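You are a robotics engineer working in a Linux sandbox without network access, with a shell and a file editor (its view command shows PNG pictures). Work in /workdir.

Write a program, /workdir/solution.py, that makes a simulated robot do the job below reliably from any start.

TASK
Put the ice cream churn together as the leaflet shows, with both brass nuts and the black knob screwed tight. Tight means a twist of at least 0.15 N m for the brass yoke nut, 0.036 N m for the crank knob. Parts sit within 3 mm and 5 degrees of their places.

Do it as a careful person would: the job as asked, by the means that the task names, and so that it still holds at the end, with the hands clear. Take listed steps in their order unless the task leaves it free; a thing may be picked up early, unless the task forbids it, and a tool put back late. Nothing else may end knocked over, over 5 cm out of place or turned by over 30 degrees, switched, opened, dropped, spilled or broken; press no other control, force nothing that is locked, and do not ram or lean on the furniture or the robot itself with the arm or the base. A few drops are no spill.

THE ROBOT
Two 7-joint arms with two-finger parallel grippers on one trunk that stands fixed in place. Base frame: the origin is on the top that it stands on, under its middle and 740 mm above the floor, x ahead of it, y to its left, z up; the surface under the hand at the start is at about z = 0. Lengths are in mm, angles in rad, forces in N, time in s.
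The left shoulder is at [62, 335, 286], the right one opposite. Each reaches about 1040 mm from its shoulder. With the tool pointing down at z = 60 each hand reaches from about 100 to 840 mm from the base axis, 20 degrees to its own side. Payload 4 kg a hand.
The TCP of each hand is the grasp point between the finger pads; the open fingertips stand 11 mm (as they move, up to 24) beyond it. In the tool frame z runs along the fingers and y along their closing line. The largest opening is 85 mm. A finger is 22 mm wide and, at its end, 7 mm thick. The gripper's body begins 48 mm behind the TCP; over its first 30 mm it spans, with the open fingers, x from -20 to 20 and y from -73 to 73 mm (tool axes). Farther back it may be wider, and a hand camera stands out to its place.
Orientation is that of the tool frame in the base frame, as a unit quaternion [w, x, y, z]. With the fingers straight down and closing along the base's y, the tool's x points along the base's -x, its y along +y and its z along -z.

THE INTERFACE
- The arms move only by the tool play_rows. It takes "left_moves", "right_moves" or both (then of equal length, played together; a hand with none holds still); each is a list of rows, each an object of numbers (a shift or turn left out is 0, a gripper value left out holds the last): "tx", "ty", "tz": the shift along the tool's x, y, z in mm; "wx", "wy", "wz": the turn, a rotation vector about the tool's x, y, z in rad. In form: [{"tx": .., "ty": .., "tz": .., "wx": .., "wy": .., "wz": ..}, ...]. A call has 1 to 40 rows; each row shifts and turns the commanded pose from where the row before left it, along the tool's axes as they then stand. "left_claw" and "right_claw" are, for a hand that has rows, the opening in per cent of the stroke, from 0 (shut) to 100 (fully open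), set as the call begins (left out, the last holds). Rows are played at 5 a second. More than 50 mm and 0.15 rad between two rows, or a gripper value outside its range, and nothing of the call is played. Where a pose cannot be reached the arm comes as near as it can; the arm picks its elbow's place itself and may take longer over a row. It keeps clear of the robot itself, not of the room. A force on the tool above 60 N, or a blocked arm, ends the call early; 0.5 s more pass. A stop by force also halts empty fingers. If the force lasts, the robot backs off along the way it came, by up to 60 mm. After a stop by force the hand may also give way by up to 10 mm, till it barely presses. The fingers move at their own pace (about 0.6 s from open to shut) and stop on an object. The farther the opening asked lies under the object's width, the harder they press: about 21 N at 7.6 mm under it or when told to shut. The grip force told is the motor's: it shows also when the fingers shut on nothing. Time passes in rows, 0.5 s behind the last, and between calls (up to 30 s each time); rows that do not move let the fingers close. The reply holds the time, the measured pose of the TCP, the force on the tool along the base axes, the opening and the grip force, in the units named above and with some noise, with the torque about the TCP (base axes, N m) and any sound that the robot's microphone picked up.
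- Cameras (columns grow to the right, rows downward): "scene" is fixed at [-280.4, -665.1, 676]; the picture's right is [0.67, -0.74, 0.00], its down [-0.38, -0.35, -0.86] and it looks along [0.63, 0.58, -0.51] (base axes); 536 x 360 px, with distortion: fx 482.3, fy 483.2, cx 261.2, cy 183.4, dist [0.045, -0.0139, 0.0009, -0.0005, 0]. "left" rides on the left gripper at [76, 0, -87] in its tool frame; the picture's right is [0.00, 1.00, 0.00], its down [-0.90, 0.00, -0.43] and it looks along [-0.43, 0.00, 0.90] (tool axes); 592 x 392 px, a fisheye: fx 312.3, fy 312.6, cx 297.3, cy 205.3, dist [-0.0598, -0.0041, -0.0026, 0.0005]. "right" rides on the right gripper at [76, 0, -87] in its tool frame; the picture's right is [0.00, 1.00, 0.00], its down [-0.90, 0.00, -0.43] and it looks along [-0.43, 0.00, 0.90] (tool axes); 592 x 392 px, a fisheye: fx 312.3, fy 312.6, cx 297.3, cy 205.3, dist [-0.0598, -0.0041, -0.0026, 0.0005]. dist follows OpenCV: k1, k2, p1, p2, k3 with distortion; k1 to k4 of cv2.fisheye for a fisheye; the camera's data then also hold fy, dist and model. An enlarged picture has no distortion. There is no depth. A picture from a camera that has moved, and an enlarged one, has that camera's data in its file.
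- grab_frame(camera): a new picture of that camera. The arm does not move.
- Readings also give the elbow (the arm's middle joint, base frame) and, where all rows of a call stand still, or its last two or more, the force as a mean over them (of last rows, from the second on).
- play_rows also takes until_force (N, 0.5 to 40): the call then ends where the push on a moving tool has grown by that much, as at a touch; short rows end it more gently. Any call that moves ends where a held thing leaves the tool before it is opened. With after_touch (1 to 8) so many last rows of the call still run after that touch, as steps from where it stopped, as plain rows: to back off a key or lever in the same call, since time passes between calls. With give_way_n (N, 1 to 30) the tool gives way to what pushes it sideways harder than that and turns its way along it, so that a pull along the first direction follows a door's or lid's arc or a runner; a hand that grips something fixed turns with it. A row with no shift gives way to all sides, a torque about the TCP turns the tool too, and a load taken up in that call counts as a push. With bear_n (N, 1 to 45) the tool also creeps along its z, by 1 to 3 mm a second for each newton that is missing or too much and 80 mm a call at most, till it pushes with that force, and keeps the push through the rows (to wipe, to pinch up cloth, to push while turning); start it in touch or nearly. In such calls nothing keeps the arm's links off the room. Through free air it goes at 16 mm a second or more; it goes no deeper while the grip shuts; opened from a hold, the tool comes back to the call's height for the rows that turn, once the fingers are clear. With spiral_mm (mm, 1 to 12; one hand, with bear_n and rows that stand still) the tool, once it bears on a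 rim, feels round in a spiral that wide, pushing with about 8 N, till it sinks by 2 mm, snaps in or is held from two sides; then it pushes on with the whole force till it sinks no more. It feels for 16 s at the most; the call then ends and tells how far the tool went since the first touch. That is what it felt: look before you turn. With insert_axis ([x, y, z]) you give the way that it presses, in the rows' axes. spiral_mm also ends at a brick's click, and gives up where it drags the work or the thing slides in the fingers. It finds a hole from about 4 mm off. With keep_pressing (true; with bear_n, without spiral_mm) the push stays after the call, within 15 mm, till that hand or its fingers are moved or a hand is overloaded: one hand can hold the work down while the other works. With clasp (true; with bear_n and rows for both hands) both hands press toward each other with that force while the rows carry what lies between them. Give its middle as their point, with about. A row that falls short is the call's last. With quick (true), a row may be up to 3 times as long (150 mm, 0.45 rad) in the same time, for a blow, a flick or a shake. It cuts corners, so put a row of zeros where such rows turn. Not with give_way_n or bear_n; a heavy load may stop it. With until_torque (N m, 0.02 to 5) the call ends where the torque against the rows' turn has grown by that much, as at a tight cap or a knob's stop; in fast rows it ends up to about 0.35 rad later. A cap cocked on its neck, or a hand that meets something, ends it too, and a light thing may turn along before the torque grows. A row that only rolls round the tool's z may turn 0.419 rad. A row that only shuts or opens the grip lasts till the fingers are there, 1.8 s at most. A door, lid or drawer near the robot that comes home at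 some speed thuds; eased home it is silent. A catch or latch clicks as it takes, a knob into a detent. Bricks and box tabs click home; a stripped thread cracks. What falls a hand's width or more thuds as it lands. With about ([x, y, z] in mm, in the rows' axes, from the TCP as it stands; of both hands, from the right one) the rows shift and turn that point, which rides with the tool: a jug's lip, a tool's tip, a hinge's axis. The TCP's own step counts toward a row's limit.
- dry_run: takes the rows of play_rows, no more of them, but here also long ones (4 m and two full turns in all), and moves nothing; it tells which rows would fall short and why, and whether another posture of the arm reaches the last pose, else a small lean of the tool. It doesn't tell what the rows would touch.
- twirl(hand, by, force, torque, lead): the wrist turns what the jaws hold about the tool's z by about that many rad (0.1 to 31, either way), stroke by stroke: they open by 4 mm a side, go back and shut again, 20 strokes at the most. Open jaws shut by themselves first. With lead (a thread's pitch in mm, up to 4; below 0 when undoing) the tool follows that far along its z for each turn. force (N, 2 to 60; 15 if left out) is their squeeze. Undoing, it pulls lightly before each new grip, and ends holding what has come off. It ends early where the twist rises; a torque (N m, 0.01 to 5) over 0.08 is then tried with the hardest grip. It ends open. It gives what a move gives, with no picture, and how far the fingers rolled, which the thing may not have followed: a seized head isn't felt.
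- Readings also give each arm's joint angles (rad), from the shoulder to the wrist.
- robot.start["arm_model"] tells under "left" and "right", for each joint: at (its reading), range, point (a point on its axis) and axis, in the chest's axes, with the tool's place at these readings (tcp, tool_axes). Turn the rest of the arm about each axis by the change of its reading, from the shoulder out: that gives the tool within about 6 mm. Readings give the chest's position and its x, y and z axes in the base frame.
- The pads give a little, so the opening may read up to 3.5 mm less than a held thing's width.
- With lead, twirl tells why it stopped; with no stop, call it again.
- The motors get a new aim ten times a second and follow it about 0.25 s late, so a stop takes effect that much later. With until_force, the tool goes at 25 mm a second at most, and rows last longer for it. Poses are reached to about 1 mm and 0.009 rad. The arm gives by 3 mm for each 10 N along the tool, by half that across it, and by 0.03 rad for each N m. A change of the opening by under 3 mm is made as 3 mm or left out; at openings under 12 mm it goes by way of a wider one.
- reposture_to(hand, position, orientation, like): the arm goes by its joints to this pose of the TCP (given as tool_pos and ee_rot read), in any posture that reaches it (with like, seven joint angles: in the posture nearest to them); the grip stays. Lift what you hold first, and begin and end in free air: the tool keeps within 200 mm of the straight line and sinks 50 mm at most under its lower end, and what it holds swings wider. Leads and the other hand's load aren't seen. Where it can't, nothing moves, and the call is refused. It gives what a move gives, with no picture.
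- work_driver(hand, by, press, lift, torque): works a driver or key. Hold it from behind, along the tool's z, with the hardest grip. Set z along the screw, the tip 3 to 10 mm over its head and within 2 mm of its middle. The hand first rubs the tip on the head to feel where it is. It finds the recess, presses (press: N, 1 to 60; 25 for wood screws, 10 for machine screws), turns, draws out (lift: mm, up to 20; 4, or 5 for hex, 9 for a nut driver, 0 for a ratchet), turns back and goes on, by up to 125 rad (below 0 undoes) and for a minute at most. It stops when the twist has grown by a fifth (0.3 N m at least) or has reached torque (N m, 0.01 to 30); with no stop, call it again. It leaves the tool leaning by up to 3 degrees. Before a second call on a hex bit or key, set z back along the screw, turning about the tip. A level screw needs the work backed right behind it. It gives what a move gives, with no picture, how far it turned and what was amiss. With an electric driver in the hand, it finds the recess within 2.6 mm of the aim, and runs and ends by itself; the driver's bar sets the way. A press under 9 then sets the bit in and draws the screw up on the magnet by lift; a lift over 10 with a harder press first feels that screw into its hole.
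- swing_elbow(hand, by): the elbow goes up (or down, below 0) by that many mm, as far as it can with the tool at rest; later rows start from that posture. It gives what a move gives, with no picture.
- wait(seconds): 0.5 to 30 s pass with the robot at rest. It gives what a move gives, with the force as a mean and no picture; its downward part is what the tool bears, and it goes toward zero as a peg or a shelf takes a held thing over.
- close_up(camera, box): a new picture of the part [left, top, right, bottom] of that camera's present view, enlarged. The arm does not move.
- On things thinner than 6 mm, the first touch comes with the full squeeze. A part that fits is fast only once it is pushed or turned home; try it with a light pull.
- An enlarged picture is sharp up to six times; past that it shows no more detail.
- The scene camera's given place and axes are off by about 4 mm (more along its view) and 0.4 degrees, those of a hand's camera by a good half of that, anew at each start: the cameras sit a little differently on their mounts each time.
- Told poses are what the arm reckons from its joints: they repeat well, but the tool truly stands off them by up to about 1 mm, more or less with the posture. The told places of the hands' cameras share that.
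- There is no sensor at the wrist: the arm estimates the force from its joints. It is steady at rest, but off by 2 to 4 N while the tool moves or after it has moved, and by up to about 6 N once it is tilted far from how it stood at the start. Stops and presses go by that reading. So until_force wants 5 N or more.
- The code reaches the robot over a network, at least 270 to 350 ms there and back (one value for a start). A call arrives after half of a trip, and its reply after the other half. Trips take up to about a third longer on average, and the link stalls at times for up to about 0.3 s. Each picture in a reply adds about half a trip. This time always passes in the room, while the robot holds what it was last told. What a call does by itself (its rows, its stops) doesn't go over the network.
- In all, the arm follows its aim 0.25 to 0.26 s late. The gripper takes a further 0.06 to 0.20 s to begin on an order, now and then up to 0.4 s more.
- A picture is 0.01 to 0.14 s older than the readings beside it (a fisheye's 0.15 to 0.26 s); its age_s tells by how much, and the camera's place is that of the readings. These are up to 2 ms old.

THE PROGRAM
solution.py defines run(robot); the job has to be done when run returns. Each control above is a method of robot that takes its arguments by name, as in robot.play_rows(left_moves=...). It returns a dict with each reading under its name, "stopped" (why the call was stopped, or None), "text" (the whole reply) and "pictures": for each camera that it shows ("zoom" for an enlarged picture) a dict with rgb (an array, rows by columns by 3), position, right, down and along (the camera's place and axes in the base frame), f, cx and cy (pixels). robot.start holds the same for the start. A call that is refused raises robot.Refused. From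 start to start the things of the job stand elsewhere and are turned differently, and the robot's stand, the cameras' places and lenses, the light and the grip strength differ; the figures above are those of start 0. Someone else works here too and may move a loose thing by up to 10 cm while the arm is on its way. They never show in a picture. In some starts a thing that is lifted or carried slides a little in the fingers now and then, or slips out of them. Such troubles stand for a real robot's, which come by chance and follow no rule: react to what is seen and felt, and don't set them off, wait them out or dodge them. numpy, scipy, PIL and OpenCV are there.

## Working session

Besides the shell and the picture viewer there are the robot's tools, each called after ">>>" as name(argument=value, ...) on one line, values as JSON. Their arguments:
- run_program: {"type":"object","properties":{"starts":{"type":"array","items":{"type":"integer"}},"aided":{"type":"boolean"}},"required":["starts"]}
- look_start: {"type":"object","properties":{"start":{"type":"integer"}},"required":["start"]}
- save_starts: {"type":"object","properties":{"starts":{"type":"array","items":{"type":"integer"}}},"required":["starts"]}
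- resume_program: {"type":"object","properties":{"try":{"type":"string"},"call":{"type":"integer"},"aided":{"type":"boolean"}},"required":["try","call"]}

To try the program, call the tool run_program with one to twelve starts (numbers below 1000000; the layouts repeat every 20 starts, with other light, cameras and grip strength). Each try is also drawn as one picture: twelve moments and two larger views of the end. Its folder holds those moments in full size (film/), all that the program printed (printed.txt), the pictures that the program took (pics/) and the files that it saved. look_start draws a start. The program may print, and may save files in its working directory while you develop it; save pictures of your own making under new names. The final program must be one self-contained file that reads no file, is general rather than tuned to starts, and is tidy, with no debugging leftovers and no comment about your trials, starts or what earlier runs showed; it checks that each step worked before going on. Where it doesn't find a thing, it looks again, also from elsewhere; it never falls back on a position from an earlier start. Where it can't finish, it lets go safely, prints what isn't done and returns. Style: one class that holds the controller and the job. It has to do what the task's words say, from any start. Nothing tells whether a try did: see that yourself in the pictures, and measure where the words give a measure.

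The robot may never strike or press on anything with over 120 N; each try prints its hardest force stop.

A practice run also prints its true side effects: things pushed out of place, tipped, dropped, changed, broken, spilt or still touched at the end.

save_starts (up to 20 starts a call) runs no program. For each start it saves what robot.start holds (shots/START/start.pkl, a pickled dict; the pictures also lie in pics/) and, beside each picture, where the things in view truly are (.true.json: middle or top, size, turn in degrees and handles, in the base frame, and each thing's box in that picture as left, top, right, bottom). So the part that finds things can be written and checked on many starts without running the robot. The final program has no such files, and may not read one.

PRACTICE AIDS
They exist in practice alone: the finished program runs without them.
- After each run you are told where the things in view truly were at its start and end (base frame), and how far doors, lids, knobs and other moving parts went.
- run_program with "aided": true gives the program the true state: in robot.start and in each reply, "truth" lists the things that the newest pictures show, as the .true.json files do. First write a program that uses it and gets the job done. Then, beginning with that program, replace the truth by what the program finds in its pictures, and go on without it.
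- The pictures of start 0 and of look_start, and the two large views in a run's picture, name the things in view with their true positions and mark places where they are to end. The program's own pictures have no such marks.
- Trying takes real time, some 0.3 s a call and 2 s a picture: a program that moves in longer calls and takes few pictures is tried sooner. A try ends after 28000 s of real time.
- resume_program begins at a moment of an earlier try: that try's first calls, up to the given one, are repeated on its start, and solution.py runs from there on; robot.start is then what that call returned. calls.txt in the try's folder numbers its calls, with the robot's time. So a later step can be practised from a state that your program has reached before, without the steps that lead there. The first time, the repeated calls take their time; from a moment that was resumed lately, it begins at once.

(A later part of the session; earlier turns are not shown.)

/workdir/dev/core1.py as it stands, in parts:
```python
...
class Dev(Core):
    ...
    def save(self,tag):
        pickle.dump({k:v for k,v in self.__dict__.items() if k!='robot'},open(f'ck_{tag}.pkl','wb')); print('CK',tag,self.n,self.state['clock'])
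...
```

```bash
cd /workdir; sed -n 440,961p src/f_job.py
```

```text
        """A part's pose in the views and how well it fits them; level if that fits as well."""
        item, others = self.things[name], self.others(name)
        starts = [item.pose]
        if name == "crank" and item.pose[2, 3] > LUG_TOP:
            starts = [item.pose @ turn(Z * spin * DEG) for spin in range(0, 360, 15)]
        elif name in SCREWED_DOWN and item.pose[2, 3] > LUG_TOP:
            starts += [shift(0, 0, z - item.pose[2, 3]) @ item.pose for z in (SCREWED_DOWN[name], SEATS[name][0])]
        doubt = (0.15, 0.15, 0.15, 4, 4, 4)
        pose, score = best_fit(item.body, starts, views, doubt, others)
        if name not in self.mounted and name not in ("can", "dasher") and item.pose[2, 3] < LUG_TOP:
            rivals = [fit(item.body, start, views, doubt, others) for start in other_ways_up(item, pose)]
            rival = max(rivals, key=lambda rival: evidence(item.body, rival, views, others))
            if evidence(item.body, rival, views, others) > 1.1 * evidence(item.body, pose, views, others):
                pose, score = rival, agreement(item.body, rival, views, others)[0]
        if abs(pose[2, 2]) > 0.97:
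            level = turn(swing_between(pose[:3, 2], Z * pose[2, 2]), apply(pose, item.body.centre)) @ pose
            level = fit(item.body, level, views, (0.002, 0.002, 0.1, 3, 3, 3), others)
            if agreement(item.body, level, views, others)[0] > score - 0.02:
                pose = level
        foot = apply(pose, item.body.corners)[:, 2].min()
        floor = BOARD_TOP if foot > BOARD_TOP / 2 + 1 else 0
        if abs(foot - floor) < 4 and name not in self.mounted:
            pose = shift(0, 0, floor - foot) @ pose
        return pose, score

    def locate(self, name):
        """Makes sure where a part is, searching its place on the churn and the table if need be."""
        item = self.things[name]
        for attempt in range(5):
            if attempt == 2 and name in self.offered:
                item.pose = self.seat(name)[0]
            elif attempt:
                self.take_stock(self.survey(attempt - 1), self.loose_things(), name)
            for _ in range(2):
                if item.pose is not None and self.inspect(name):
                    item.ruled_out = []
                    return
            item.pose = None
        raise RuntimeError(f"the {name} is not to be found")

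    def look_in_hand(self):
        """Measures how the load sits in the fingers. Gives how far it is from what was thought, in mm."""
        load, body = self.load, self.things[self.load.name].body
        before = self.tool(load.hand) @ load.held
        view = self.picture(load.hand, apply(before, body.centre), body.radius + 8)
        tool, others = self.tool(load.hand), self.others()
        before = tool @ load.held
        closing, axis = tool[:3, 1], before[:3, 2]
        across = unit(np.cross(closing, axis))
        pads = frame(across, closing, np.cross(across, closing), apply(tool, Z * (fingertip(load.site.width) - 8)))
        middle = apply(before, body.centre)
        best = fit(body, before, [view], doubt_about(pads, (0.015, 0.04, 0.1, 2, 0.4, 2), middle), others, FINE)
        best_score = agreement(body, best, [view], others)[0] + 0.04
        doubt = doubt_about(pads, (0.08, 0.08, 0.1, 2, 0.6, 2), middle)
        slides = [(cant, pitch, 0, 0, 0) for cant, pitch in product((0, -0.2, 0.2), (0, -0.15, 0.15, -0.3, 0.3))]
        slides += [(0, 0, 0, x, z) for x, z in product((0, -4, 4), (-8, -4, 3))]
        slides += [(0, 0, spin, 0, 0) for spin in (-0.2, 0.2)]
        for *angles, x, z in slides:
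            start = pads @ shift(x, 0, z) @ turn(angles) @ inverse(pads) @ before
            pose = fit(body, start, [view], doubt, others, FINE)
            score = agreement(body, pose, [view], others)[0]
            if score > best_score:
                best, best_score = pose, score
        load.held = inverse(tool) @ best
        return norm(apply(best, body.corners) - apply(before, body.corners)).max()

    # ------------------------------------------------------------ taking and putting

    def pick(self, name):
        """Takes hold of a part. Tells whether there was room to."""
        item = self.things[name]
        for _ in range(2):
            for hand in filter(self.wound_up, HANDS):
                self.park(hand)
            plan = self.reach_first(self.pick_plans(name))
            if plan is None:
                return False
            if not self.wound_up(plan.hand):
                break
        hand, others = plan.hand, self.others(name)
        view = self.picture(hand, apply(item.pose, item.body.centre), item.body.radius + 8)
        pose = fit(item.body, item.pose, [view], (0.01, 0.01, 0.05, 2, 2, 0.4), others)
        if agreement(item.body, pose, [view], others)[0] < 0.3:
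            raise RuntimeError(f"the {name} is no longer where it was")
        self.move(hand, pose @ plan.grasp.tool @ shift(0, 0, -RUN_UP + 8))
        self.feel_down(hand, pose @ plan.grasp.tool)
        self.set_fingers(hand, 0)
        if not -4.5 < self.opening(hand) - plan.grasp.site.width < 3:
            self.let_go(hand, plan.opening)
            raise RuntimeError(f"the fingers did not shut on the {name} as they should")
        self.load, plan.load.origin, item.pose = plan.load, pose, None
        item.taken.append((plan.grasp.site, lean(pose)))
        self.mounted.discard(name)
        return True

    def pick_plans(self, name):
        """Ways to take a part: directly in a grip that mounts it, or in one to set it down better."""
        item, scene = self.things[name], self.scene(name)
        sides, options, known = list(approaches(item)), [], {}
        for hand in HANDS if sides else ():
            for side, effort in zip(sides, self.effort(hand, [side.tool for side in sides])):
                cost = side.cost + effort + 5 * sum(angle_between(side.tool, tool) < 0.2 for tool in item.dead_ends)
                repeats = sum(site is side.site and abs(tilt - lean(item.pose)) < 0.3 for site, tilt in item.taken)
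                options.append((cost + 8 + 2 * repeats, Record(hand=hand, side=side, direct=False)))
                if side.site.last and abs(side.pitch) < 31 * DEG:
                    options.append((cost + 4 * abs(side.pitch), Record(hand=hand, side=side, direct=True)))

        def grasp_cost(plan):
            grasp = plan.grasp = plan.side.grasp = plan.side.grasp or best_grasp(scene, item, plan.side)
            if grasp.cost == np.inf:
                return np.inf
            tool, held = item.pose @ grasp.tool, inverse(grasp.tool)
            plan.goal, plan.then, plan.opening = drawn_back(tool), [tool], grasp.opening
            plan.load = Record(hand=plan.hand, name=name, site=grasp.site, held=held, origin=item.pose,
                               direct=plan.direct, bumped=False)
            room = ways_out(scene, self.arms[plan.hand], tool, grasp.site.width, self.cargo(name, held))[0]
            plan.least = 0 if plan.direct else next(iter(set_down_poses(item, plan.load)), (np.inf,))[0]
            return grasp.cost + plan.least + max(0, -3 - room)

        def onward_cost(plan):
            key = plan.hand, plan.direct, (plan.grasp.tool if plan.grasp.site.ways else plan.grasp.place).tobytes()
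            if key not in known:
                plans = self.seat_plans if plan.direct else self.set_down_plans
                known[key] = next(plans(plan.load, scene), (np.inf,))[0]
            return known[key] - plan.least

        return cheapest_first(options, grasp_cost, onward_cost)

    def let_go(self, hand, opening):
        """Opens the fingers and draws them back."""
        if self.carries(hand):
            self.things[self.load.name].pose = self.tool(hand) @ self.load.held
            self.load = None
        self.set_fingers(hand, opening)
        self.move(hand, drawn_back(self.tool(hand)), step=20)

    def vantage(self, spots):
        """What it costs the better placed arm to reach down on each of the spots."""
        tools = [pointing_down((x, y, 40), np.pi) for x, y, _ in spots]
        return np.min([strain(arm, tools) for arm in self.arms.values()], axis=0)

    def set_down_plans(self, load, scene):
        item, middle = self.things[load.name], self.things["pail"].pose[1, 3]
        spots = np.array(list(product(range(180, 541, 40), middle + np.arange(-480, 481, 40), (0.0,))))
        footprint = np.vstack([circle(radius, 0, sides=12) for radius in (1, 16, min(item.body.radius, 50) + 5)])
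        floors = ground(scene.boards, spots[:, None] + footprint)
        room = cKDTree(scene.cloud[:, :2]).query(spots[:, :2])[0]
        free = (np.ptp(floors, axis=1) == 0) & (room > 60)
        spots, away = spots[free] + floors[free, :1] * Z, norm(spots[free, :2] - load.origin[:2, 3])
        costs = np.maximum(0, 130 - room[free]) / 40 + self.vantage(spots) + away / 400
        options = []
        for cost, pose in set_down_poses(item, load)[:4]:
            stays = (away < 100) * (abs(lean(pose) - lean(load.origin)) < 0.4)
            turned = [turn(Z * yaw) @ pose @ inverse(load.held) for yaw in ALL_ROUND]
            tools = [shift(spot) @ tool for spot, tool in product(spots, turned)]
            totals = np.repeat(cost + costs + 3 * stays, len(turned)) + self.effort(load.hand, tools)
            options += [(total, lowering(load.hand, tool)) for total, tool in zip(totals, tools) if total < np.inf]
        cargo, opening = self.cargo(load.name, load.held), load.site.width + SPARE
        return cheapest_first(options, lambda plan: crowding(min(
            clearance(scene, plan.goal, opening, cargo), least_room(scene, plan.then, opening)) - 10))

    def set_down(self):
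        """Stands the load on a free spot, upright if this grip allows, so that it can be taken anew."""
        load, item = self.load, self.things[self.load.name]
        hand, opening = load.hand, load.site.width + SPARE
        if load.bumped and self.load_height() < 70:    # it hangs lower than was thought, and has met the table
            return self.let_go(hand, opening)
        plan = self.reach_first(self.set_down_plans(load, self.scene()), 24)
        if plan is None:
            item.dead_ends.append(load.origin @ inverse(load.held))
            if abs(self.load_height() - load.origin[2, 3]) < 4:
                return self.let_go(hand, opening)
            if not (plan := self.reach_first([(0, lowering(hand, item.dead_ends[-1]))])):
                raise RuntimeError(f"there is no place to put the {load.name} down")
        wanted = plan.then[0] @ load.held
        self.look_in_hand()
        tool = wanted @ inverse(load.held)
        self.move(hand, shift(0, 0, 15) @ tool)
        self.move(hand, shift(0, 0, -6) @ tool, until_force=5)
        self.let_go(hand, opening)
        item.pose = wanted
        if lean(wanted) < item.steady + 0.01:
            item.pose = turn(swing_between(wanted[:3, 2], Z), apply(wanted, item.body.centre)) @ wanted

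    def seat(self, name):
        """The pose in which a part goes in, and the turns about its axis that do as well."""
        pail, height = self.things["pail"].pose, SEATS[name][0]
        turns = np.arange(0, 360, {"yoke": 180, "crank": 90}.get(name, 15)) * DEG
        if name in NUTS:
            return pail @ shift(self.stud_sides[name] * STUD_X, 0, height), turns
        if name in ("can", "yoke"):
            return pail @ shift(0, 0, height), turns
        support = self.things["can" if name in ("dasher", "cover") else "dasher"].pose
        place = apply(support, Z * (108 if name in ("dasher", "cover") else DASHER_TOP - 8))
        return upright((*place[:2], height), heading(support)), turns

    def seat_plans(self, load, scene):
        hand, name, site, held = load.hand, load.name, load.site, load.held
        seat, turns = self.seat(name)
        tools = [seat @ turn(Z * angle) @ inverse(held) for angle in turns]
        hover = shift(0, 0, SEATS[name][1] + 20 - SEATS[name][0])
        costs = self.effort(hand, tools) + strain(self.arms[hand], [hover @ tool for tool in tools])
        cargo, opening = self.cargo(name, held), site.width + SPARE
        options = [(cost, Record(hand=hand, goal=hover @ tool, opening=None, turn=angle,
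                                 then=[hover @ tool @ shift(0, 45, 0), hover @ tool @ shift(0, -45, 0), tool]))
                   for cost, tool, angle in zip(costs, tools, turns)]
        return cheapest_first(options, lambda plan: crowding(min(
            least_room(scene, plan.then[:2], site.width, cargo),
            least_room(scene, [plan.then[2], drawn_back(plan.then[2])], opening))))

    def sight_seat(self, name):
        """Measures, past the load, what it goes on to. Gives its seat and where it first engages."""
        hand, hover = self.load.hand, self.tool(self.load.hand)
        supports = {"can": ["pail"], "dasher": ["can"], "cover": ["can", "dasher"], "yoke": ["pail", "dasher"],
                    "crank": ["dasher"], "knob": ["dasher"]}.get(name, [])
        height, radius = {"can": (110, 115), "dasher": (122, 60), "cover": (150, 55), "yoke": (135, 115),
                          "crank": (170, 24), "knob": (175, 24)}.get(name, (138, 24))
        centre, views = np.array([*self.seat(name)[0][:2, 3], height]), []
        for side in (45, -45):
            self.move(hand, hover @ shift(0, side, 0))
            views.append(self.picture(hand, centre, radius))
            views[-1].blockers.append((self.things[name].body, self.tool(hand) @ self.load.held, 1.5))
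        self.move(hand, hover)
        scores = []
        for support in supports:
            item, others = self.things[support], self.others(support)
            starts = [start @ turn(Z * spin * DEG) for start in with_neighbours(item.pose, 2.5)
                      for spin in ((0, 22, -22, 45) if name == "crank" else (0,))]
            doubt = (0.01, 0.01, 0.2, 3, 3, 0.7) if support == "dasher" else LEVEL_DOUBT
            pose, score = best_fit(item.body, starts, views, doubt, others)
            scores.append(score)
            if score > 0.3:
                self.note(support, pose)
        seat = self.seat(name)[0]
        if name in NUTS:
            starts = with_neighbours(upright(seat[:3, 3] * (1, 1, 0)), 2.5)
            stud, score = best_fit(self.stud, starts, views, (0.002, 0.002, 0.01, 2, 2, 1), self.others("pail"))
            scores.append(score)
            seat[:2, 3] = apply(stud, Z * STUD_TOP)[:2]
        if scores[0] < 0.3:
            self.take_stock(self.survey(), self.loose_things())
            raise RuntimeError(f"the place for the {name} is not where it was")
        entry = apply(self.things["dasher"].pose, Z * DASHER_TOP) if name in ("cover", "yoke") else seat[:3, 3]
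        return seat, entry

    def insert(self, name):
        """Brings the load to its seat on the churn and lets go of it there."""
        load = self.load
        plan = self.reach_first(self.seat_plans(load, self.scene()))
        if plan is None:
            self.set_down()
            raise RuntimeError(f"the {name} cannot be mounted in this grip")
        hand, (height, meets) = load.hand, SEATS[name]
        self.offered.add(name)
        seat, entry = self.sight_seat(name)
        seat = seat @ turn(Z * plan.turn)

        def tool_at(place, z):
            return upright((*place[:2], z), heading(seat)) @ inverse(load.held)

        for _ in range(3):
            change = self.look_in_hand()
            self.move(hand, tool_at(entry, meets + 16))
            if change < 4:
                break
        halfway = (height + meets) / 2 + 3 * (meets - height > 20)
        way_in = tool_at(entry, meets - 6), tool_at(seat[:3, 3], halfway), tool_at(seat[:3, 3], height - 6)
        touched = self.move(hand, *way_in, until_force=7)
        if touched and self.load_height() > height + 3:
            down = (-Z @ self.tool(hand)[:3, :3]).tolist()
            self.play(hand, [{}] * 2, bear_n=6, spiral_mm=3, insert_axis=down)
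            if self.load_height() > height + 3:
                self.move(hand, shift(0, 0, height - 6 - self.load_height()) @ self.tool(hand), until_force=7)
        if not touched or abs(self.load_height() - height) > 3.5:
            self.move(hand, shift(0, 0, meets + 20 - self.load_height()) @ self.tool(hand), step=25)
            self.set_down()
            raise RuntimeError(f"the {name} did not go home")
        self.let_go(hand, load.site.width + SPARE)
        self.things[name].pose = seat
        self.mounted.add(name)

    def load_height(self):
        return (self.tool(self.load.hand) @ self.load.held)[2, 3]

    def in_place(self, name):
        """Whether a part, as last measured, sits where it belongs."""
        pose = inverse(self.things["pail"].pose) @ self.things[name].pose
        off = norm(pose[:2, 3] - (self.stud_sides.get(name, 0) * STUD_X, 0))
        low, high = SCREWED_DOWN.get(name, SEATS[name][0]), SEATS[name][0]
        slack, slant = {"can": (2.2, 3), "dasher": (5, 4), "yoke": (3, 3)}.get(name, (4, 10))
        if name == "yoke":
            off = max(off, STUD_X * abs(pose[1, 0]))
        return off < slack and lean(pose) < slant * DEG and low - 3.5 < pose[2, 3] < high + 3.5

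    def push_plans(self, name):
        """Ways to sweep shut fingertips across a part's place that push it to where there is more room."""
        whole, cloud = self.scene(), self.cargo(name, self.things[name].pose)
        middle, floor, options = cloud.mean(0), cloud[:, 2].min(), []
        steps = [apply(pose, self.things[BOARDS[0]].body.cloud) for pose in self.boards() if floor < BOARD_TOP / 2]
        scene = self.scene(name, extra=steps)
        tools = [pointing_down((0, 0, 0), yaw, pitch * DEG) @ shift(0, 0, -fingertip(0))
                 for yaw, pitch in product(ALL_ROUND, (0, 25, -25, 45, -45, 60))]
        tools = [raised(tool, floor + 4, 0, None) for tool in tools]
        for way, offset, run_up in product(map(compass, ALL_ROUND), (0, 8, -8), (18, 30)):
            ahead, aside = ((cloud - middle) @ np.c_[way, np.cross(Z, way)]).T
            gaps = [scene.tree.query(cloud + step * way)[0].min() for step in (PUSH / 3, PUSH / 1.5, PUSH)]
            if min(gaps) < 2:
                continue
            touch = way * (ahead + 5 * np.maximum(0, np.abs(aside - offset) - 8)).min() + offset * np.cross(Z, way)
            goals = [shift((middle + touch) * (1, 1, 0) - run_up * way) @ tool for tool in tools]
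            cost = min(5, self.vantage([middle + PUSH * way])[0]) + (max(0, 60 - gaps[-1]) + abs(offset)) / 10
            for hand in HANDS:
                options += [(cost + run_up / 30 + effort + 3 * (1 + goal[2, 2]),
                             Record(hand=hand, goal=goal, opening=0, way=way,
                                    then=[shift((run_up + PUSH - 9) * way) @ goal]))
                            for goal, effort in zip(goals, self.effort(hand, goals))]
        return cheapest_first(options, lambda plan: crowding(clearance(whole, plan.goal, 0)),
                              lambda plan: crowding(least_room(scene, between(plan.goal, plan.then[0], 12), 0)))

    def push_clear(self, name):
        """Pushes a part away from what is round it. If there is no way to, its place is in doubt."""
        item = self.things[name]
        if plan := self.reach_first(self.push_plans(name)):
            self.feel_down(plan.hand, plan.then[0])
            self.move(plan.hand, shift(-10 * plan.way) @ plan.then[0])
        item.pose = plan and shift(PUSH * plan.way) @ item.pose

    def mount(self, name):
        """One attempt to get a part into its place; it ends with the part seen there."""
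        for _ in range(6):
            if self.load is None:
                self.locate(name)
                if name in NUTS and name not in self.stud_sides:
                    nearer = np.sign(apply(inverse(self.things["pail"].pose), self.things[name].pose[:3, 3])[0])
                    self.stud_sides[name] = -sum(self.stud_sides.values()) or nearer
                if self.in_place(name):
                    self.mounted.add(name)
                    return
                if not self.pick(name):
                    self.push_clear(name)
                    raise RuntimeError(f"no hand could get at the {name}")
            if self.load.name == name and self.load.direct:
                self.insert(name)
            else:
                self.set_down()
        raise RuntimeError(f"the {name} does not stay in its place")

    # ------------------------------------------------------------ screwing

    def turning_plans(self, place, yaws, sweeps, opening, scene, hands):
        """Ways to stand a hand upright at the place, at a yaw from which it can roll through one of the sweeps."""
        options = []
        for hand, yaw, (rank, sweep) in product(hands, yaws, enumerate(sweeps)):
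            tool = pointing_down(place, yaw)
            arc = [tool @ turn(Z * angle) for angle in np.linspace(0, sweep, int(abs(sweep) / 0.6) + 2)[1:]]
            joints, room = postures(self.arms[hand], [tool, *arc])
            smooth = np.abs(np.diff(joints, axis=0)).max((0, 2)) < 3
            cramped = max(0, 0.45 - (room.min(0) * smooth).max())
            singular = max(0, 0.5 - np.abs(joints[0, :, 1]).min())    # upper arm nearly upright
            cost = self.effort(hand, [tool])[0] + 4 * cramped + 10 * singular + 2 * (rank + self.mishaps[hand])
            options.append((cost, Record(hand=hand, goal=tool, then=arc, opening=opening, sweep=sweep)))
        return cheapest_first(options, lambda plan: crowding(least_room(scene, [plan.goal, *plan.then], opening)))

    def stand_over(self, place, yaws, sweeps, opening, scene):
        """Brings a free hand to where it can turn a part, with its elbow well clear of the trunk."""
        for _ in range(3):
            plan = self.reach_first(self.turning_plans(place, yaws, sweeps, opening, scene, self.free_hands()), 16)
            if plan is None:
                break
            if norm(np.subtract(self.state[plan.hand + "_elbow"][:2], TRUNK)) > 180:
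                return plan
            self.mishaps[plan.hand] += 1
            self.park(plan.hand)
        raise RuntimeError("no hand has room to turn there")

    def spin_down(self, name):
        """Twists shut fingertips on a nut's top till it sinks no more: the yoke leaves no room to grip and turn."""
        top = apply(self.things[name].pose, 17 * Z)
        plan = self.stand_over(top + Z * (fingertip(0) + 6), ALL_ROUND, (4.7, 3.1, 1.6), 0, self.scene(name))
        hand, start, turned, heights = plan.hand, plan.goal, [0.0], []
        while turned[-1] < 80 and len(heights) < 50:
            if not self.move(hand, shift(0, 0, -13) @ start, until_force=5):
                break
            heights.append(self.tool(hand)[2, 3])
            start = shift(0, 0, heights[-1] + 4 - start[2, 3]) @ start
            if turned[-1] > 12 and np.interp(turned[-1] - 12, turned, heights) < heights[-1] + 0.5:
                break
            sweep = min(plan.sweep, 2.7 - self.arms[hand].senses[6] * self.joints(hand)[6])
            self.roll(hand, sweep, bear_n=6)
            rolled = (heading(inverse(start) @ self.tool(hand)) + 0.5) % (2 * np.pi) - 0.5
            self.move(hand, start @ turn(Z * rolled))
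            self.roll(hand, -rolled)
            turned.append(turned[-1] + rolled)
        self.move(hand, shift(0, 0, 15) @ start)

    def twist(self, hand, tries, start=None, **arguments):
        """Turns what is between the fingers, each time from the start pose if one is given.
        Tells whether it resisted with the torque asked twice running."""
        stops = 0
        for _ in range(tries):
            stopped = self.call("twirl", hand=hand, **arguments)["stopped"]
            if stopped and "rose to the torque" not in stopped:
                self.mishaps[hand] += 1
                self.let_go(hand, 38 if self.opening(hand) > 15 else 0)
                raise RuntimeError(f"the turning was cut short: {stopped}")
            stops = stops + 1 if stopped else 0
            if start is not None:
                self.move(hand, start)
            if stops == 2:
                break
        return stops == 2

    def tighten_nut(self, name):
        item = self.things[name]
        for torque in (0.25, 0.23, 0.21, 0.2):
            for spin in range(3):
                if item.pose[2, 3] > SCREWED_DOWN[name] + 1.7 or (spin == 0 and torque < 0.24):
                    self.spin_down(name)
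                    self.mount(name)
            place = apply(item.pose, Z * (5 + fingertip(27)))
            yaws = heading(self.things["pail"].pose) + np.array([15, 195]) * DEG
            plan = self.stand_over(place, yaws, (0.65,), 38, self.scene(name, "yoke", "pail"))
            tight = self.twist(plan.hand, 7, plan.goal, by=0.5, torque=torque, lead=1)
            self.let_go(plan.hand, 38)
            if tight:
                return
        raise RuntimeError(f"the {name} does not come tight")

    def holder_plans(self, axis):
        """Ways to lay shut fingers in the handle's path, from the side, clear of a hand that turns the knob."""
        turner = hand_shape(hand_boxes(36), 12).cloud
        swept = [apply(pointing_down(axis + 36 * Z, yaw * DEG), turner) for yaw in range(0, 360, 20)]
        scene, options = self.scene(extra=swept), []
        for hand, side, slope, way in product(HANDS, np.arange(0, 360, 15) * DEG, (15, 25), (1, -1)):
            inward, along = -unit(compass(side) + np.tan(slope * DEG) * Z), way * np.cross(Z, compass(side))
            path = np.array([*axis[:2], 187]) + CRANK_REACH * compass(side)
            tool = frame(np.cross(along, inward), along, inward, path - (fingertip(0) - 10) * inward)
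            plan = Record(hand=hand, goal=drawn_back(tool), then=[tool], opening=0)
            options.append((self.effort(hand, [tool])[0], plan))
        return cheapest_first(options, lambda plan: crowding(least_room(scene, [plan.goal, *plan.then], 0)))

    def tighten_knob(self):
        """One hand stops the crank's handle while the other screws the knob down."""
        knob = self.things["knob"].pose[:3, 3]
        stop = self.reach_first(self.holder_plans(knob), 16)
        if stop is None:
            raise RuntimeError("no hand can stop the crank")
        self.feel_down(stop.hand, stop.then[0])
        self.holder = stop.hand
        try:
            plan = self.stand_over(knob + Z * (12 + fingertip(26)), ALL_ROUND, (2.0,), 36, self.scene("knob"))
            tight = self.twist(plan.hand, 12, by=25, torque=0.15, lead=0.8)
            self.let_go(plan.hand, 36)
            self.park(plan.hand)
        finally:
            self.holder = None
        self.let_go(stop.hand, 0)
        if not tight:
            raise RuntimeError("the knob does not come tight")

    def tighten(self, name):
        """One attempt to screw a nut or the knob tight; it ends with the part seen screwed down."""
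        self.mount(name)
        if name in NUTS:
            self.tighten_nut(name)
        else:
            self.tighten_knob()
        self.things[name].pose[2, 3] = SCREWED_DOWN[name]
        self.locate(name)
        if not self.in_place(name) or self.things[name].pose[2, 3] > SCREWED_DOWN[name] + 2.5:
            raise RuntimeError(f"the {name} is not down on its seat")

    def set_crank(self):
        """Turns the crank by its knob till it stands across the yoke, as in the leaflet."""
        for _ in range(5):
            self.locate("crank")
            crank, knob = self.things["crank"], self.things["knob"].pose[:3, 3]
            angle = wrap(heading(crank.pose) - heading(self.things["pail"].pose) - np.pi / 2 - 1.2, np.pi) + 1.2
            if abs(angle) < 2 * DEG:
                return
            plan = self.stand_over(knob + Z * (14 + fingertip(26)), ALL_ROUND, (angle,), 34,
                                   self.scene("knob", "crank"))
            self.set_fingers(plan.hand, 0)
            self.roll(plan.hand, angle)
            crank.pose = crank.pose @ turn(-Z * angle)
            self.let_go(plan.hand, 34)
        raise RuntimeError("the crank does not stay across the yoke")

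    # ------------------------------------------------------------ the whole

    def persist(self, step, *arguments, attempts=8):
        """Tries a step till it works. Tells whether it did."""
        for attempt in range(attempts):
            try:
                if attempt in (2, 4, 6):
                    self.clear_hands()
                step(*arguments)
                return True
            except Exception as trouble:
                print(f"Setback: {trouble}.")
        return False

    def clear_hands(self):
        if self.load is not None:
            self.set_down()
        for hand in HANDS:
            self.park(hand)

    def build(self):
        steps = [("find the parts", self.set_up, ())]
        for name in (*ORDER[:6], NUTS[0], *ORDER[6:]):
            verb, step = ("tighten", self.tighten) if name in SCREWED_DOWN else ("mount", self.mount)
            steps.append((f"{verb} the {name}", step, (name,)))
        steps.append(("set the crank across the yoke", self.set_crank, ()))
        while steps and self.persist(steps[0][1], *steps[0][2]):
            print(f"Done: {steps.pop(0)[0]}.")
        self.persist(self.clear_hands, attempts=3)
        print("Not done: " + "; ".join(step[0] for step in steps) + "." if steps else "The churn is put together.")


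def run(robot):
    ChurnBuilder(robot).build()
```

```bash
cd /workdir; python3 - <<'E'
from PIL import Image, ImageDraw
ids=[249,260,271,278,284,291,297,304,394,400,406,424,468,508,552,593]
W=360
im=Image.new('RGB',(4*W,4*W))
for k,i in enumerate(ids):
    p=Image.open(f'runs/052_start178/pics/{i:03d}_zoom.png').convert('RGB'); p.thumbnail((W,W))
    ImageDraw.Draw(p).text((4,4),str(i),fill='red')
    im.paste(p,((k%4)*W,(k//4)*W))
im.save('tmp/m178.png')
E
cat dev/inst.py; cat dev/lg.sh dev/build.sh
```

```text
# ======== dev instrumentation
import pickle, glob, time, traceback, os, sys
np.set_printoptions(precision=1, suppress=True, linewidth=200)
TN=dict(pail='ice cream pail',leaflet='churn leaflet',basket='ironing basket',yoke='churn yoke',can='cream can',dasher='ice cream dasher',cover='can cover',crank='ice cream crank',knob='crank knob')
TN.update({n:'brass yoke nut' for n in NUTS})
_LOG=open('log.txt','w'); _B=[None]; _T0=time.time(); _STOP=[None]
def log(*a):
    b=_B[0]; print(f"[{b.n} {b.state['clock']:.0f}s r{time.time()-_T0:.0f}]"+' '*b.depth,*a,file=_LOG,flush=True)
def ps(p):
    return 'None' if p is None else f"({p[0,3]:.1f},{p[1,3]:.1f},{p[2,3]:.1f} l{lean(p)/DEG:.1f} h{heading(p)/DEG:.0f})"
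def _overlay(view,body,pose,bl):
    im=np.clip(view.image[:,:,::-1],0,255).astype(np.uint8).copy()
    idx=visible_edges(body,pose,view,bl)
    if len(idx):
        f=match_edges(body,pose,view,idx,0.3); ok=f.clear*np.exp(-.5*(f.gap/np.maximum(.3,f.pixel))**2)
        for (u,v),o in zip(project(view,f.points),ok):
            cv2.circle(im,(int(u*8),int(v*8)),9,(0,255,0) if o>.4 else (255,0,255),-1,cv2.LINE_AA,3)
    s=440/max(im.shape[:2]); im=cv2.resize(im[::-1,::-1],None,fx=s,fy=s,interpolation=cv2.INTER_AREA)
    return cv2.copyMakeBorder(im,0,440-im.shape[0],0,440-im.shape[1],0)
def snap(tag,body,pose,views,bl=()):
    cv2.imwrite(f'o{_B[0].n:04d}_{tag.replace(" ","")}.jpg',np.hstack([_overlay(v,body,pose,bl) for v in views[:4]]),[1,80])
_agreement=agreement; _AG=[]
def agreement(body,pose,views,blockers=(),slack=0.3):
    r=_agreement(body,pose,views,blockers,slack); _AG.append((r[0],r[1],body,pose,views,blockers)); del _AG[:-80]; return r
_contrast=contrast
def contrast(v,p,b):
    r=_contrast(v,p,b); log('contrast %.3f'%r)
    if unit(v.pose[:3,3]-p.mean(0))[2]<.9: cv2.imwrite(f'o{_B[0].n:04d}_mouth.jpg',np.clip(v.image[::-1,::-1,::-1],0,255).astype(np.uint8))
    return r
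_wl=with_lugs
def with_lugs(p,v):
    r=_wl(p,v)
    if r is not p: log('LUGS turned',ps(p),'->',ps(r),_B[0].err('pail',r))
    return r
_search=search
def search(volume,views,item,rests,*a,**k):
    t0=time.process_time(); p,s=_search(volume,views,item,rests,*a,**k); b=_B[0]; n=[n for n,t in b.things.items() if t is item][0]
    log('search' if rests is item.rests else 'TUMBLE',n,ps(p),'%.2f'%s,b.err(n,p),'%.0fs'%(time.process_time()-t0)); return p,s
class Stop(Exception): pass
class Dev(ChurnBuilder):
    KEEP=('cameras','stud_sides','mounted','offered','load','holder','parked','mishaps','n','step','truth','start0')
    def __init__(self,robot):
        _B[0]=self; self.n=0; self.depth=0; self.step=0; self.truth={}; self.skip=0; self.k=0; self.state=robot.start
        if robot.start['clock']<0.3:
            self.start0=robot.start; ChurnBuilder.__init__(self,robot); self.eat(robot.start)
        else:
            key='%.2f_%.1f'%(robot.start['clock'],sum(robot.start['left_tool_pos'])+sum(robot.start['right_tool_pos']))
            fs=sorted(glob.glob('/workdir/runs/*/ck_*_%s.pkl'%key))
            if not fs:
                fs=sorted(glob.glob('/workdir/runs/*/ck_*_%.2f_*.pkl'%robot.start['clock']))
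            d=pickle.load(open(fs[-1],'rb'))
            ChurnBuilder.__init__(self,Record(start=d['start0'])); self.robot=robot; self.state=robot.start
            for n,t in d.pop('things').items(): self.things[n].__dict__.update(t)
            self.__dict__.update(d); self.mounted=set(self.mounted); self.offered|=self.mounted; self.skip=self.step; log('resumed',fs[-1])
            if os.path.exists(f:=os.path.dirname(fs[-1])+'/first.pkl'): self.first_views=[Record(**{**v,'image':v['image'].astype(np.float32)}) for v in pickle.load(open(f,'rb'))]
    def ck(self,tag):
        d={k:v for k,v in self.__dict__.items() if k in self.KEEP+EXTRA_KEEP}
        d['things']={n:{k:v for k,v in t.__dict__.items() if k not in('body','rests','grips','period','dark','colour')} for n,t in self.things.items()}
        d['cameras']={h:Record(**{**c.__dict__,'lens':Record(**{**c.lens.__dict__,'image':np.zeros(c.lens.image.shape,np.uint8)})}) for h,c in self.cameras.items()}
        d['start0']={**self.start0,'pictures':{h:{**p,'rgb':p['rgb']*0} for h,p in self.start0['pictures'].items()}}
        if self.n==getattr(self,'ckn',-1) or self.last not in ('play_rows','wait','twirl','close_up'): return
        self.ckn=self.n
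        if self.first_views and self.step>1 and not os.path.exists('first.pkl'): pickle.dump([{**v.__dict__,'image':np.round(v.image).astype(np.uint8),'trust':None,'blockers':[]} for v in self.first_views],open('first.pkl','wb'))
        key='%.2f_%.1f'%(self.state['clock'],sum(self.state['left_tool_pos'])+sum(self.state['right_tool_pos']))
        pickle.dump(d,open(f'ck_{self.n:04d}{tag.replace(" ","")}_{key}.pkl','wb'))
    last=None
    def eat(self,r):
        t=r.get('truth')
        if t:
            t=t['things'] if isinstance(t,dict) else t
            for x in t:
                if x['name']=='brass yoke nut':
                    self.truth.setdefault('nuts',[]); self.truth['nuts']=[y for y in self.truth['nuts'] if norm(np.subtract(y['centre'],x['centre']))>15][-3:]+[x]
                else:
                    o=self.truth.get(x['name'])
                    if o and 'centre' in x and 'centre' in o and norm(np.subtract(o['centre'],x['centre']))>4 and not(self.load and TN[self.load.name]==x['name']): log('TRUTH moved',x['name'],o['centre'],'->',x['centre'],'tilt',x.get('tilt'))
                    self.truth[x['name']]=x
                    if self.load and TN[self.load.name]==x['name'] and self.load.name not in ('crank','dasher','yoke'):
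                        d=norm(apply(self.tool(self.load.hand)@self.load.held,self.things[self.load.name].body.centre)-x['centre'])
                        if d>4: log('LOAD off %.0f'%d,x['centre'],x.get('tilt'))
                    elif self.load and TN[self.load.name]==x['name']:
                        p=self.tool(self.load.hand)@self.load.held
                        if abs(lean(p)/DEG-(x.get('tilt') or 0))>8: log('LOAD tilt',ps(p),x['centre'],x.get('tilt'))
    def err(self,n,p):
        if p is None or not self.truth: return ''
        c=apply(p,self.things[n].body.centre)
        ts=self.truth.get('nuts',[]) if n in NUTS else [self.truth[TN[n]]] if TN.get(n) in self.truth else []
        if not ts: return ''
        t=min(ts,key=lambda t:norm(c-t['centre'])); return f"err{c-t['centre']} ttilt{t.get('tilt')} tyaw{t.get('yaw')}"
    def call(self,name,**a):
        try: r=ChurnBuilder.call(self,name,**a)
        except self.robot.Refused as e:
            self.n+=1; self.last=None; log('REFUSED',name,str(e)[:300]); raise
        self.n+=1; self.last=name; self.eat(r)
        if 'out of reach' in r.get('text','') and name!='dry_run': log('REACH',[l for l in r['text'].split('\n') if 'out of reach' in l])
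        if r.get('stopped'): log('stopped',name,r['stopped'][:160],{k:v for k,v in a.items() if 'moves' not in k})
        if name=='dry_run' and 'would fall short' in r['text']: log('dry',r['text'][:260].replace('\n',' '))
        elif name=='twirl' or 'spiral_mm' in a: log(name,' | '.join(l for l in r['text'].split('\n') if not l.startswith(('left_','right_','chest','clock','truth','head pan','stops so')))[:400])
        elif 'sound' in r.get('text','') or 'heard' in r.get('text',''): log('SOUND',[l for l in r['text'].split('\n') if 'sound' in l or 'heard' in l])
        return r
    def persist(self,step,*a,**k):
        self.k+=1
        if self.k<self.skip: return True
        self.step=self.k; self.ck('step'); 
        if STOP_AT and self.k>=STOP_AT: raise Stop
        log('STEP',self.k,step.__name__,a); return ChurnBuilder.persist(self,step,*a,**k)
def _wrap(name,before=None,after=None,ck=False):
    f=getattr(ChurnBuilder,name)
    def g(self,*a,**k):
        if ck: self.ck(name)
        if before and (x:=before(self,*a,**k)) is not None: log(name,*x)
        self.depth+=1; del _AG[:]
        try: r=f(self,*a,**k)
        except RuntimeError as e:
            if not hasattr(e,'seen'):
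                e.seen=1; log('!!',name,e)
                if _AG: x=max(_AG,key=lambda x:x[0]); log('   best agreement %.2f'%x[0]); snap('fail'+name,*x[2:])
            raise
        finally: self.depth-=1
        if after: log(name,'->',*after(self,r,*a,**k))
        return r
    g.__name__=name; setattr(Dev,name,g)
def _measured(s,r,n,views):
    snap('m'+n,s.things[n].body,r[0],views,s.others(n)); return n,ps(r[0]),'%.2f'%r[1],s.err(n,r[0])
def _inhand(s,r):
    x=max(_AG,key=lambda x:x[0]); l=s.load; p=s.tool(l.hand)@l.held; snap('h'+l.name,x[2],p,x[4],x[5])
    v=x[4][0]; pickle.dump(dict(view=Record(**{**v.__dict__,'image':v.image.astype(np.float16),'blockers':[]}),tool=s.tool(l.hand),opening=s.opening(l.hand),name=l.name,site=l.site,first=_AG[0][3],best=p,truth=s.truth,poses={n:t.pose for n,t in s.things.items()}),open(f'h{s.n:04d}.pkl','wb'))
    return 'change %.1f score %.2f first %.2f'%(r,x[0],_AG[0][0]),ps(p),s.err(l.name,p),'w',s.opening(l.hand)
def _seat(s,r,n):
    best={}
    for x in _AG:
        if id(x[2]) not in best or x[0]>best[id(x[2])][0]: best[id(x[2])]=x
    for k,x in enumerate(best.values()): snap(f's{n}{k}',*x[2:])
    return ps(r[0]),r[1],[('%.2f'%x[0],ps(x[3])) for x in best.values()]
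def _plan(s,r,*a):
    if r is None: return ('NO PLAN',)
    if not hasattr(r,'side') and not hasattr(r,'turn') and not r.then: return (r.hand[0],)
    return r.hand,ps(r.goal),*((f'pitch {r.side.pitch/DEG:.0f} direct {r.direct} open {r.opening:.0f} w {r.grasp.site.width}',) if hasattr(r,'side') else ())
_nm=lambda s,*a,**k:[x for x in a if isinstance(x,(str,int,float))]
for _n in ('set_up','survey','set_down','spin_down','tighten_nut','tighten_knob','set_crank','clear_hands'): _wrap(_n,_nm)
for _n in ('locate','insert'): _wrap(_n,_nm,ck=True)
_wrap('pick',_nm,lambda s,r,n:(s.load.direct,'w',s.opening(s.load.hand),'ag %.2f'%_AG[-1][0] if _AG else '') if r else ('NONE',))
_wrap('measure',lambda s,n,v:_dump(s,'m',n,v) or None,_measured); _wrap('look_in_hand',None,_inhand); _wrap('sight_seat',None,_seat)
_wrap('in_place',None,lambda s,r,n:(n,r,ps(inverse(s.things['pail'].pose)@s.things[n].pose)))
def _dump(s,tag,name,views):
    pickle.dump(dict(name=name,views=[(v.n,v.pose,v.blockers[0][1],v.opening) for v in views],poses={n:t.pose for n,t in s.things.items()},ruled={n:t.ruled_out for n,t in s.things.items()},mounted=set(s.mounted),truth=s.truth),open(f'{tag}{s.n:04d}.pkl','wb')); return ()
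_wrap('take_stock',lambda s,v,names,w=None,**k:(w,*_dump(s,'k',w,v)))
_pic=ChurnBuilder.picture
def _picture(s,hand,*a,**k):
    v=_pic(s,hand,*a,**k); v.n=s.n; v.opening=s.opening(hand); return v
Dev.picture=_picture
_wrap('push_clear',_nm)
_wrap('reposture',lambda s,h,g,l:(h,np.round(s.state[h+'_joint angles'],1),'like',l),lambda s,r,h,*a:(r,np.round(s.state[h+'_joint angles'],1)))
_st=ChurnBuilder.still_there
def _still(self,n,views):
    del _AG[:]; r=_st(self,n,views)
    if _AG and (not r or _AG[-1][0]<.42): log('still_there',n,r,'%.2f %.0fmm'%_AG[-1][:2]); snap('t'+n,*_AG[-1][2:])
    return r
Dev.still_there=_still
_fp=ChurnBuilder.follow_pail
def _follow(self,start,views):
    old=self.things['pail'].pose; t0=time.process_time(); r=_fp(self,start,views); p=self.things['pail'].pose
    if not r or old is None or norm(p[:3,3]-old[:3,3])+90*abs(heading(p@inverse(old)))>2: log('follow_pail',r,ps(old),'->',ps(p),'%.2f'%_AG[-1][0],self.err('pail',p),len(views),'t%.1f'%(time.process_time()-t0))
    return r
Dev.follow_pail=_follow
_rf=ChurnBuilder.reach_first
def _reach(self,*a):
    r=_rf(self,*a); t=_plan(self,r)
    if len(t)>1 or r is None: log('reach',*t,r and np.round(self.state[r.hand+'_joint angles'],1))
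    elif abs(self.state[r.hand+'_joint angles'][0])>2 or abs(self.state[r.hand+'_joint angles'][2])>2: log('wound',r.hand,np.round(self.state[r.hand+'_joint angles'],1))
    return r
Dev.reach_first=_reach
_lg=ChurnBuilder.let_go
def _letgo(self,hand,opening):
    if self.carries(hand): log('let_go',self.load.name,ps(self.tool(hand)@self.load.held),'F',self.state[hand+'_wrist_force'])
    _lg(self,hand,opening)
Dev.let_go=_letgo
_print=print
def print(*a,**k):
    if 'file' in k: _print(*a,**k)
    else:
        log('PRINT',*a)
        if sys.exc_info()[0] not in (None,RuntimeError): log(traceback.format_exc()); _print(traceback.format_exc()[-500:])
        if not a[0].startswith('Done'): _print(*a)
EXTRA_KEEP=(); STOP_AT=0
def run(robot):
    b=Dev(robot)
    try: b.build()
    except Stop: pass
    except Exception: log(traceback.format_exc()); _print(traceback.format_exc()[-600:])
    _print('calls',b.n,'clock',b.state['clock'],'real %.0f'%(time.time()-_T0))
#!/bin/bash
# compact log view: lg.sh run [from-call [to-call]]
awk -v a=${2:-0} -v b=${3:-99999} '{n=substr($1,2)+0} n>=a && n<=b' /workdir/runs/$1/log.txt | grep -v "TRUTH moved cream can.*tilt 90\|PRINT Done\|stopped twirl\|in_place.*False (-\?[0-9][0-9][0-9]\|stopped play_rows.*as much as was asked\|stopped play_rows.*it sank" | sed -e 's/ r[0-9]*\]/]/; s/ hand would fall short: row [0-9, ]*/ /; s/ (1 is at the shoulder)//; s/play_rows .* joints allow[^|]*| /spiral /; s/the commanded pose.*//; s/ ttilt/ t/; s/ tyaw/ y/' | cut -c1-${W:-170}
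#!/bin/bash
cd /workdir; cat src/*.py "$@" > solution.py; python3 -m py_compile solution.py && wc -l solution.py
```

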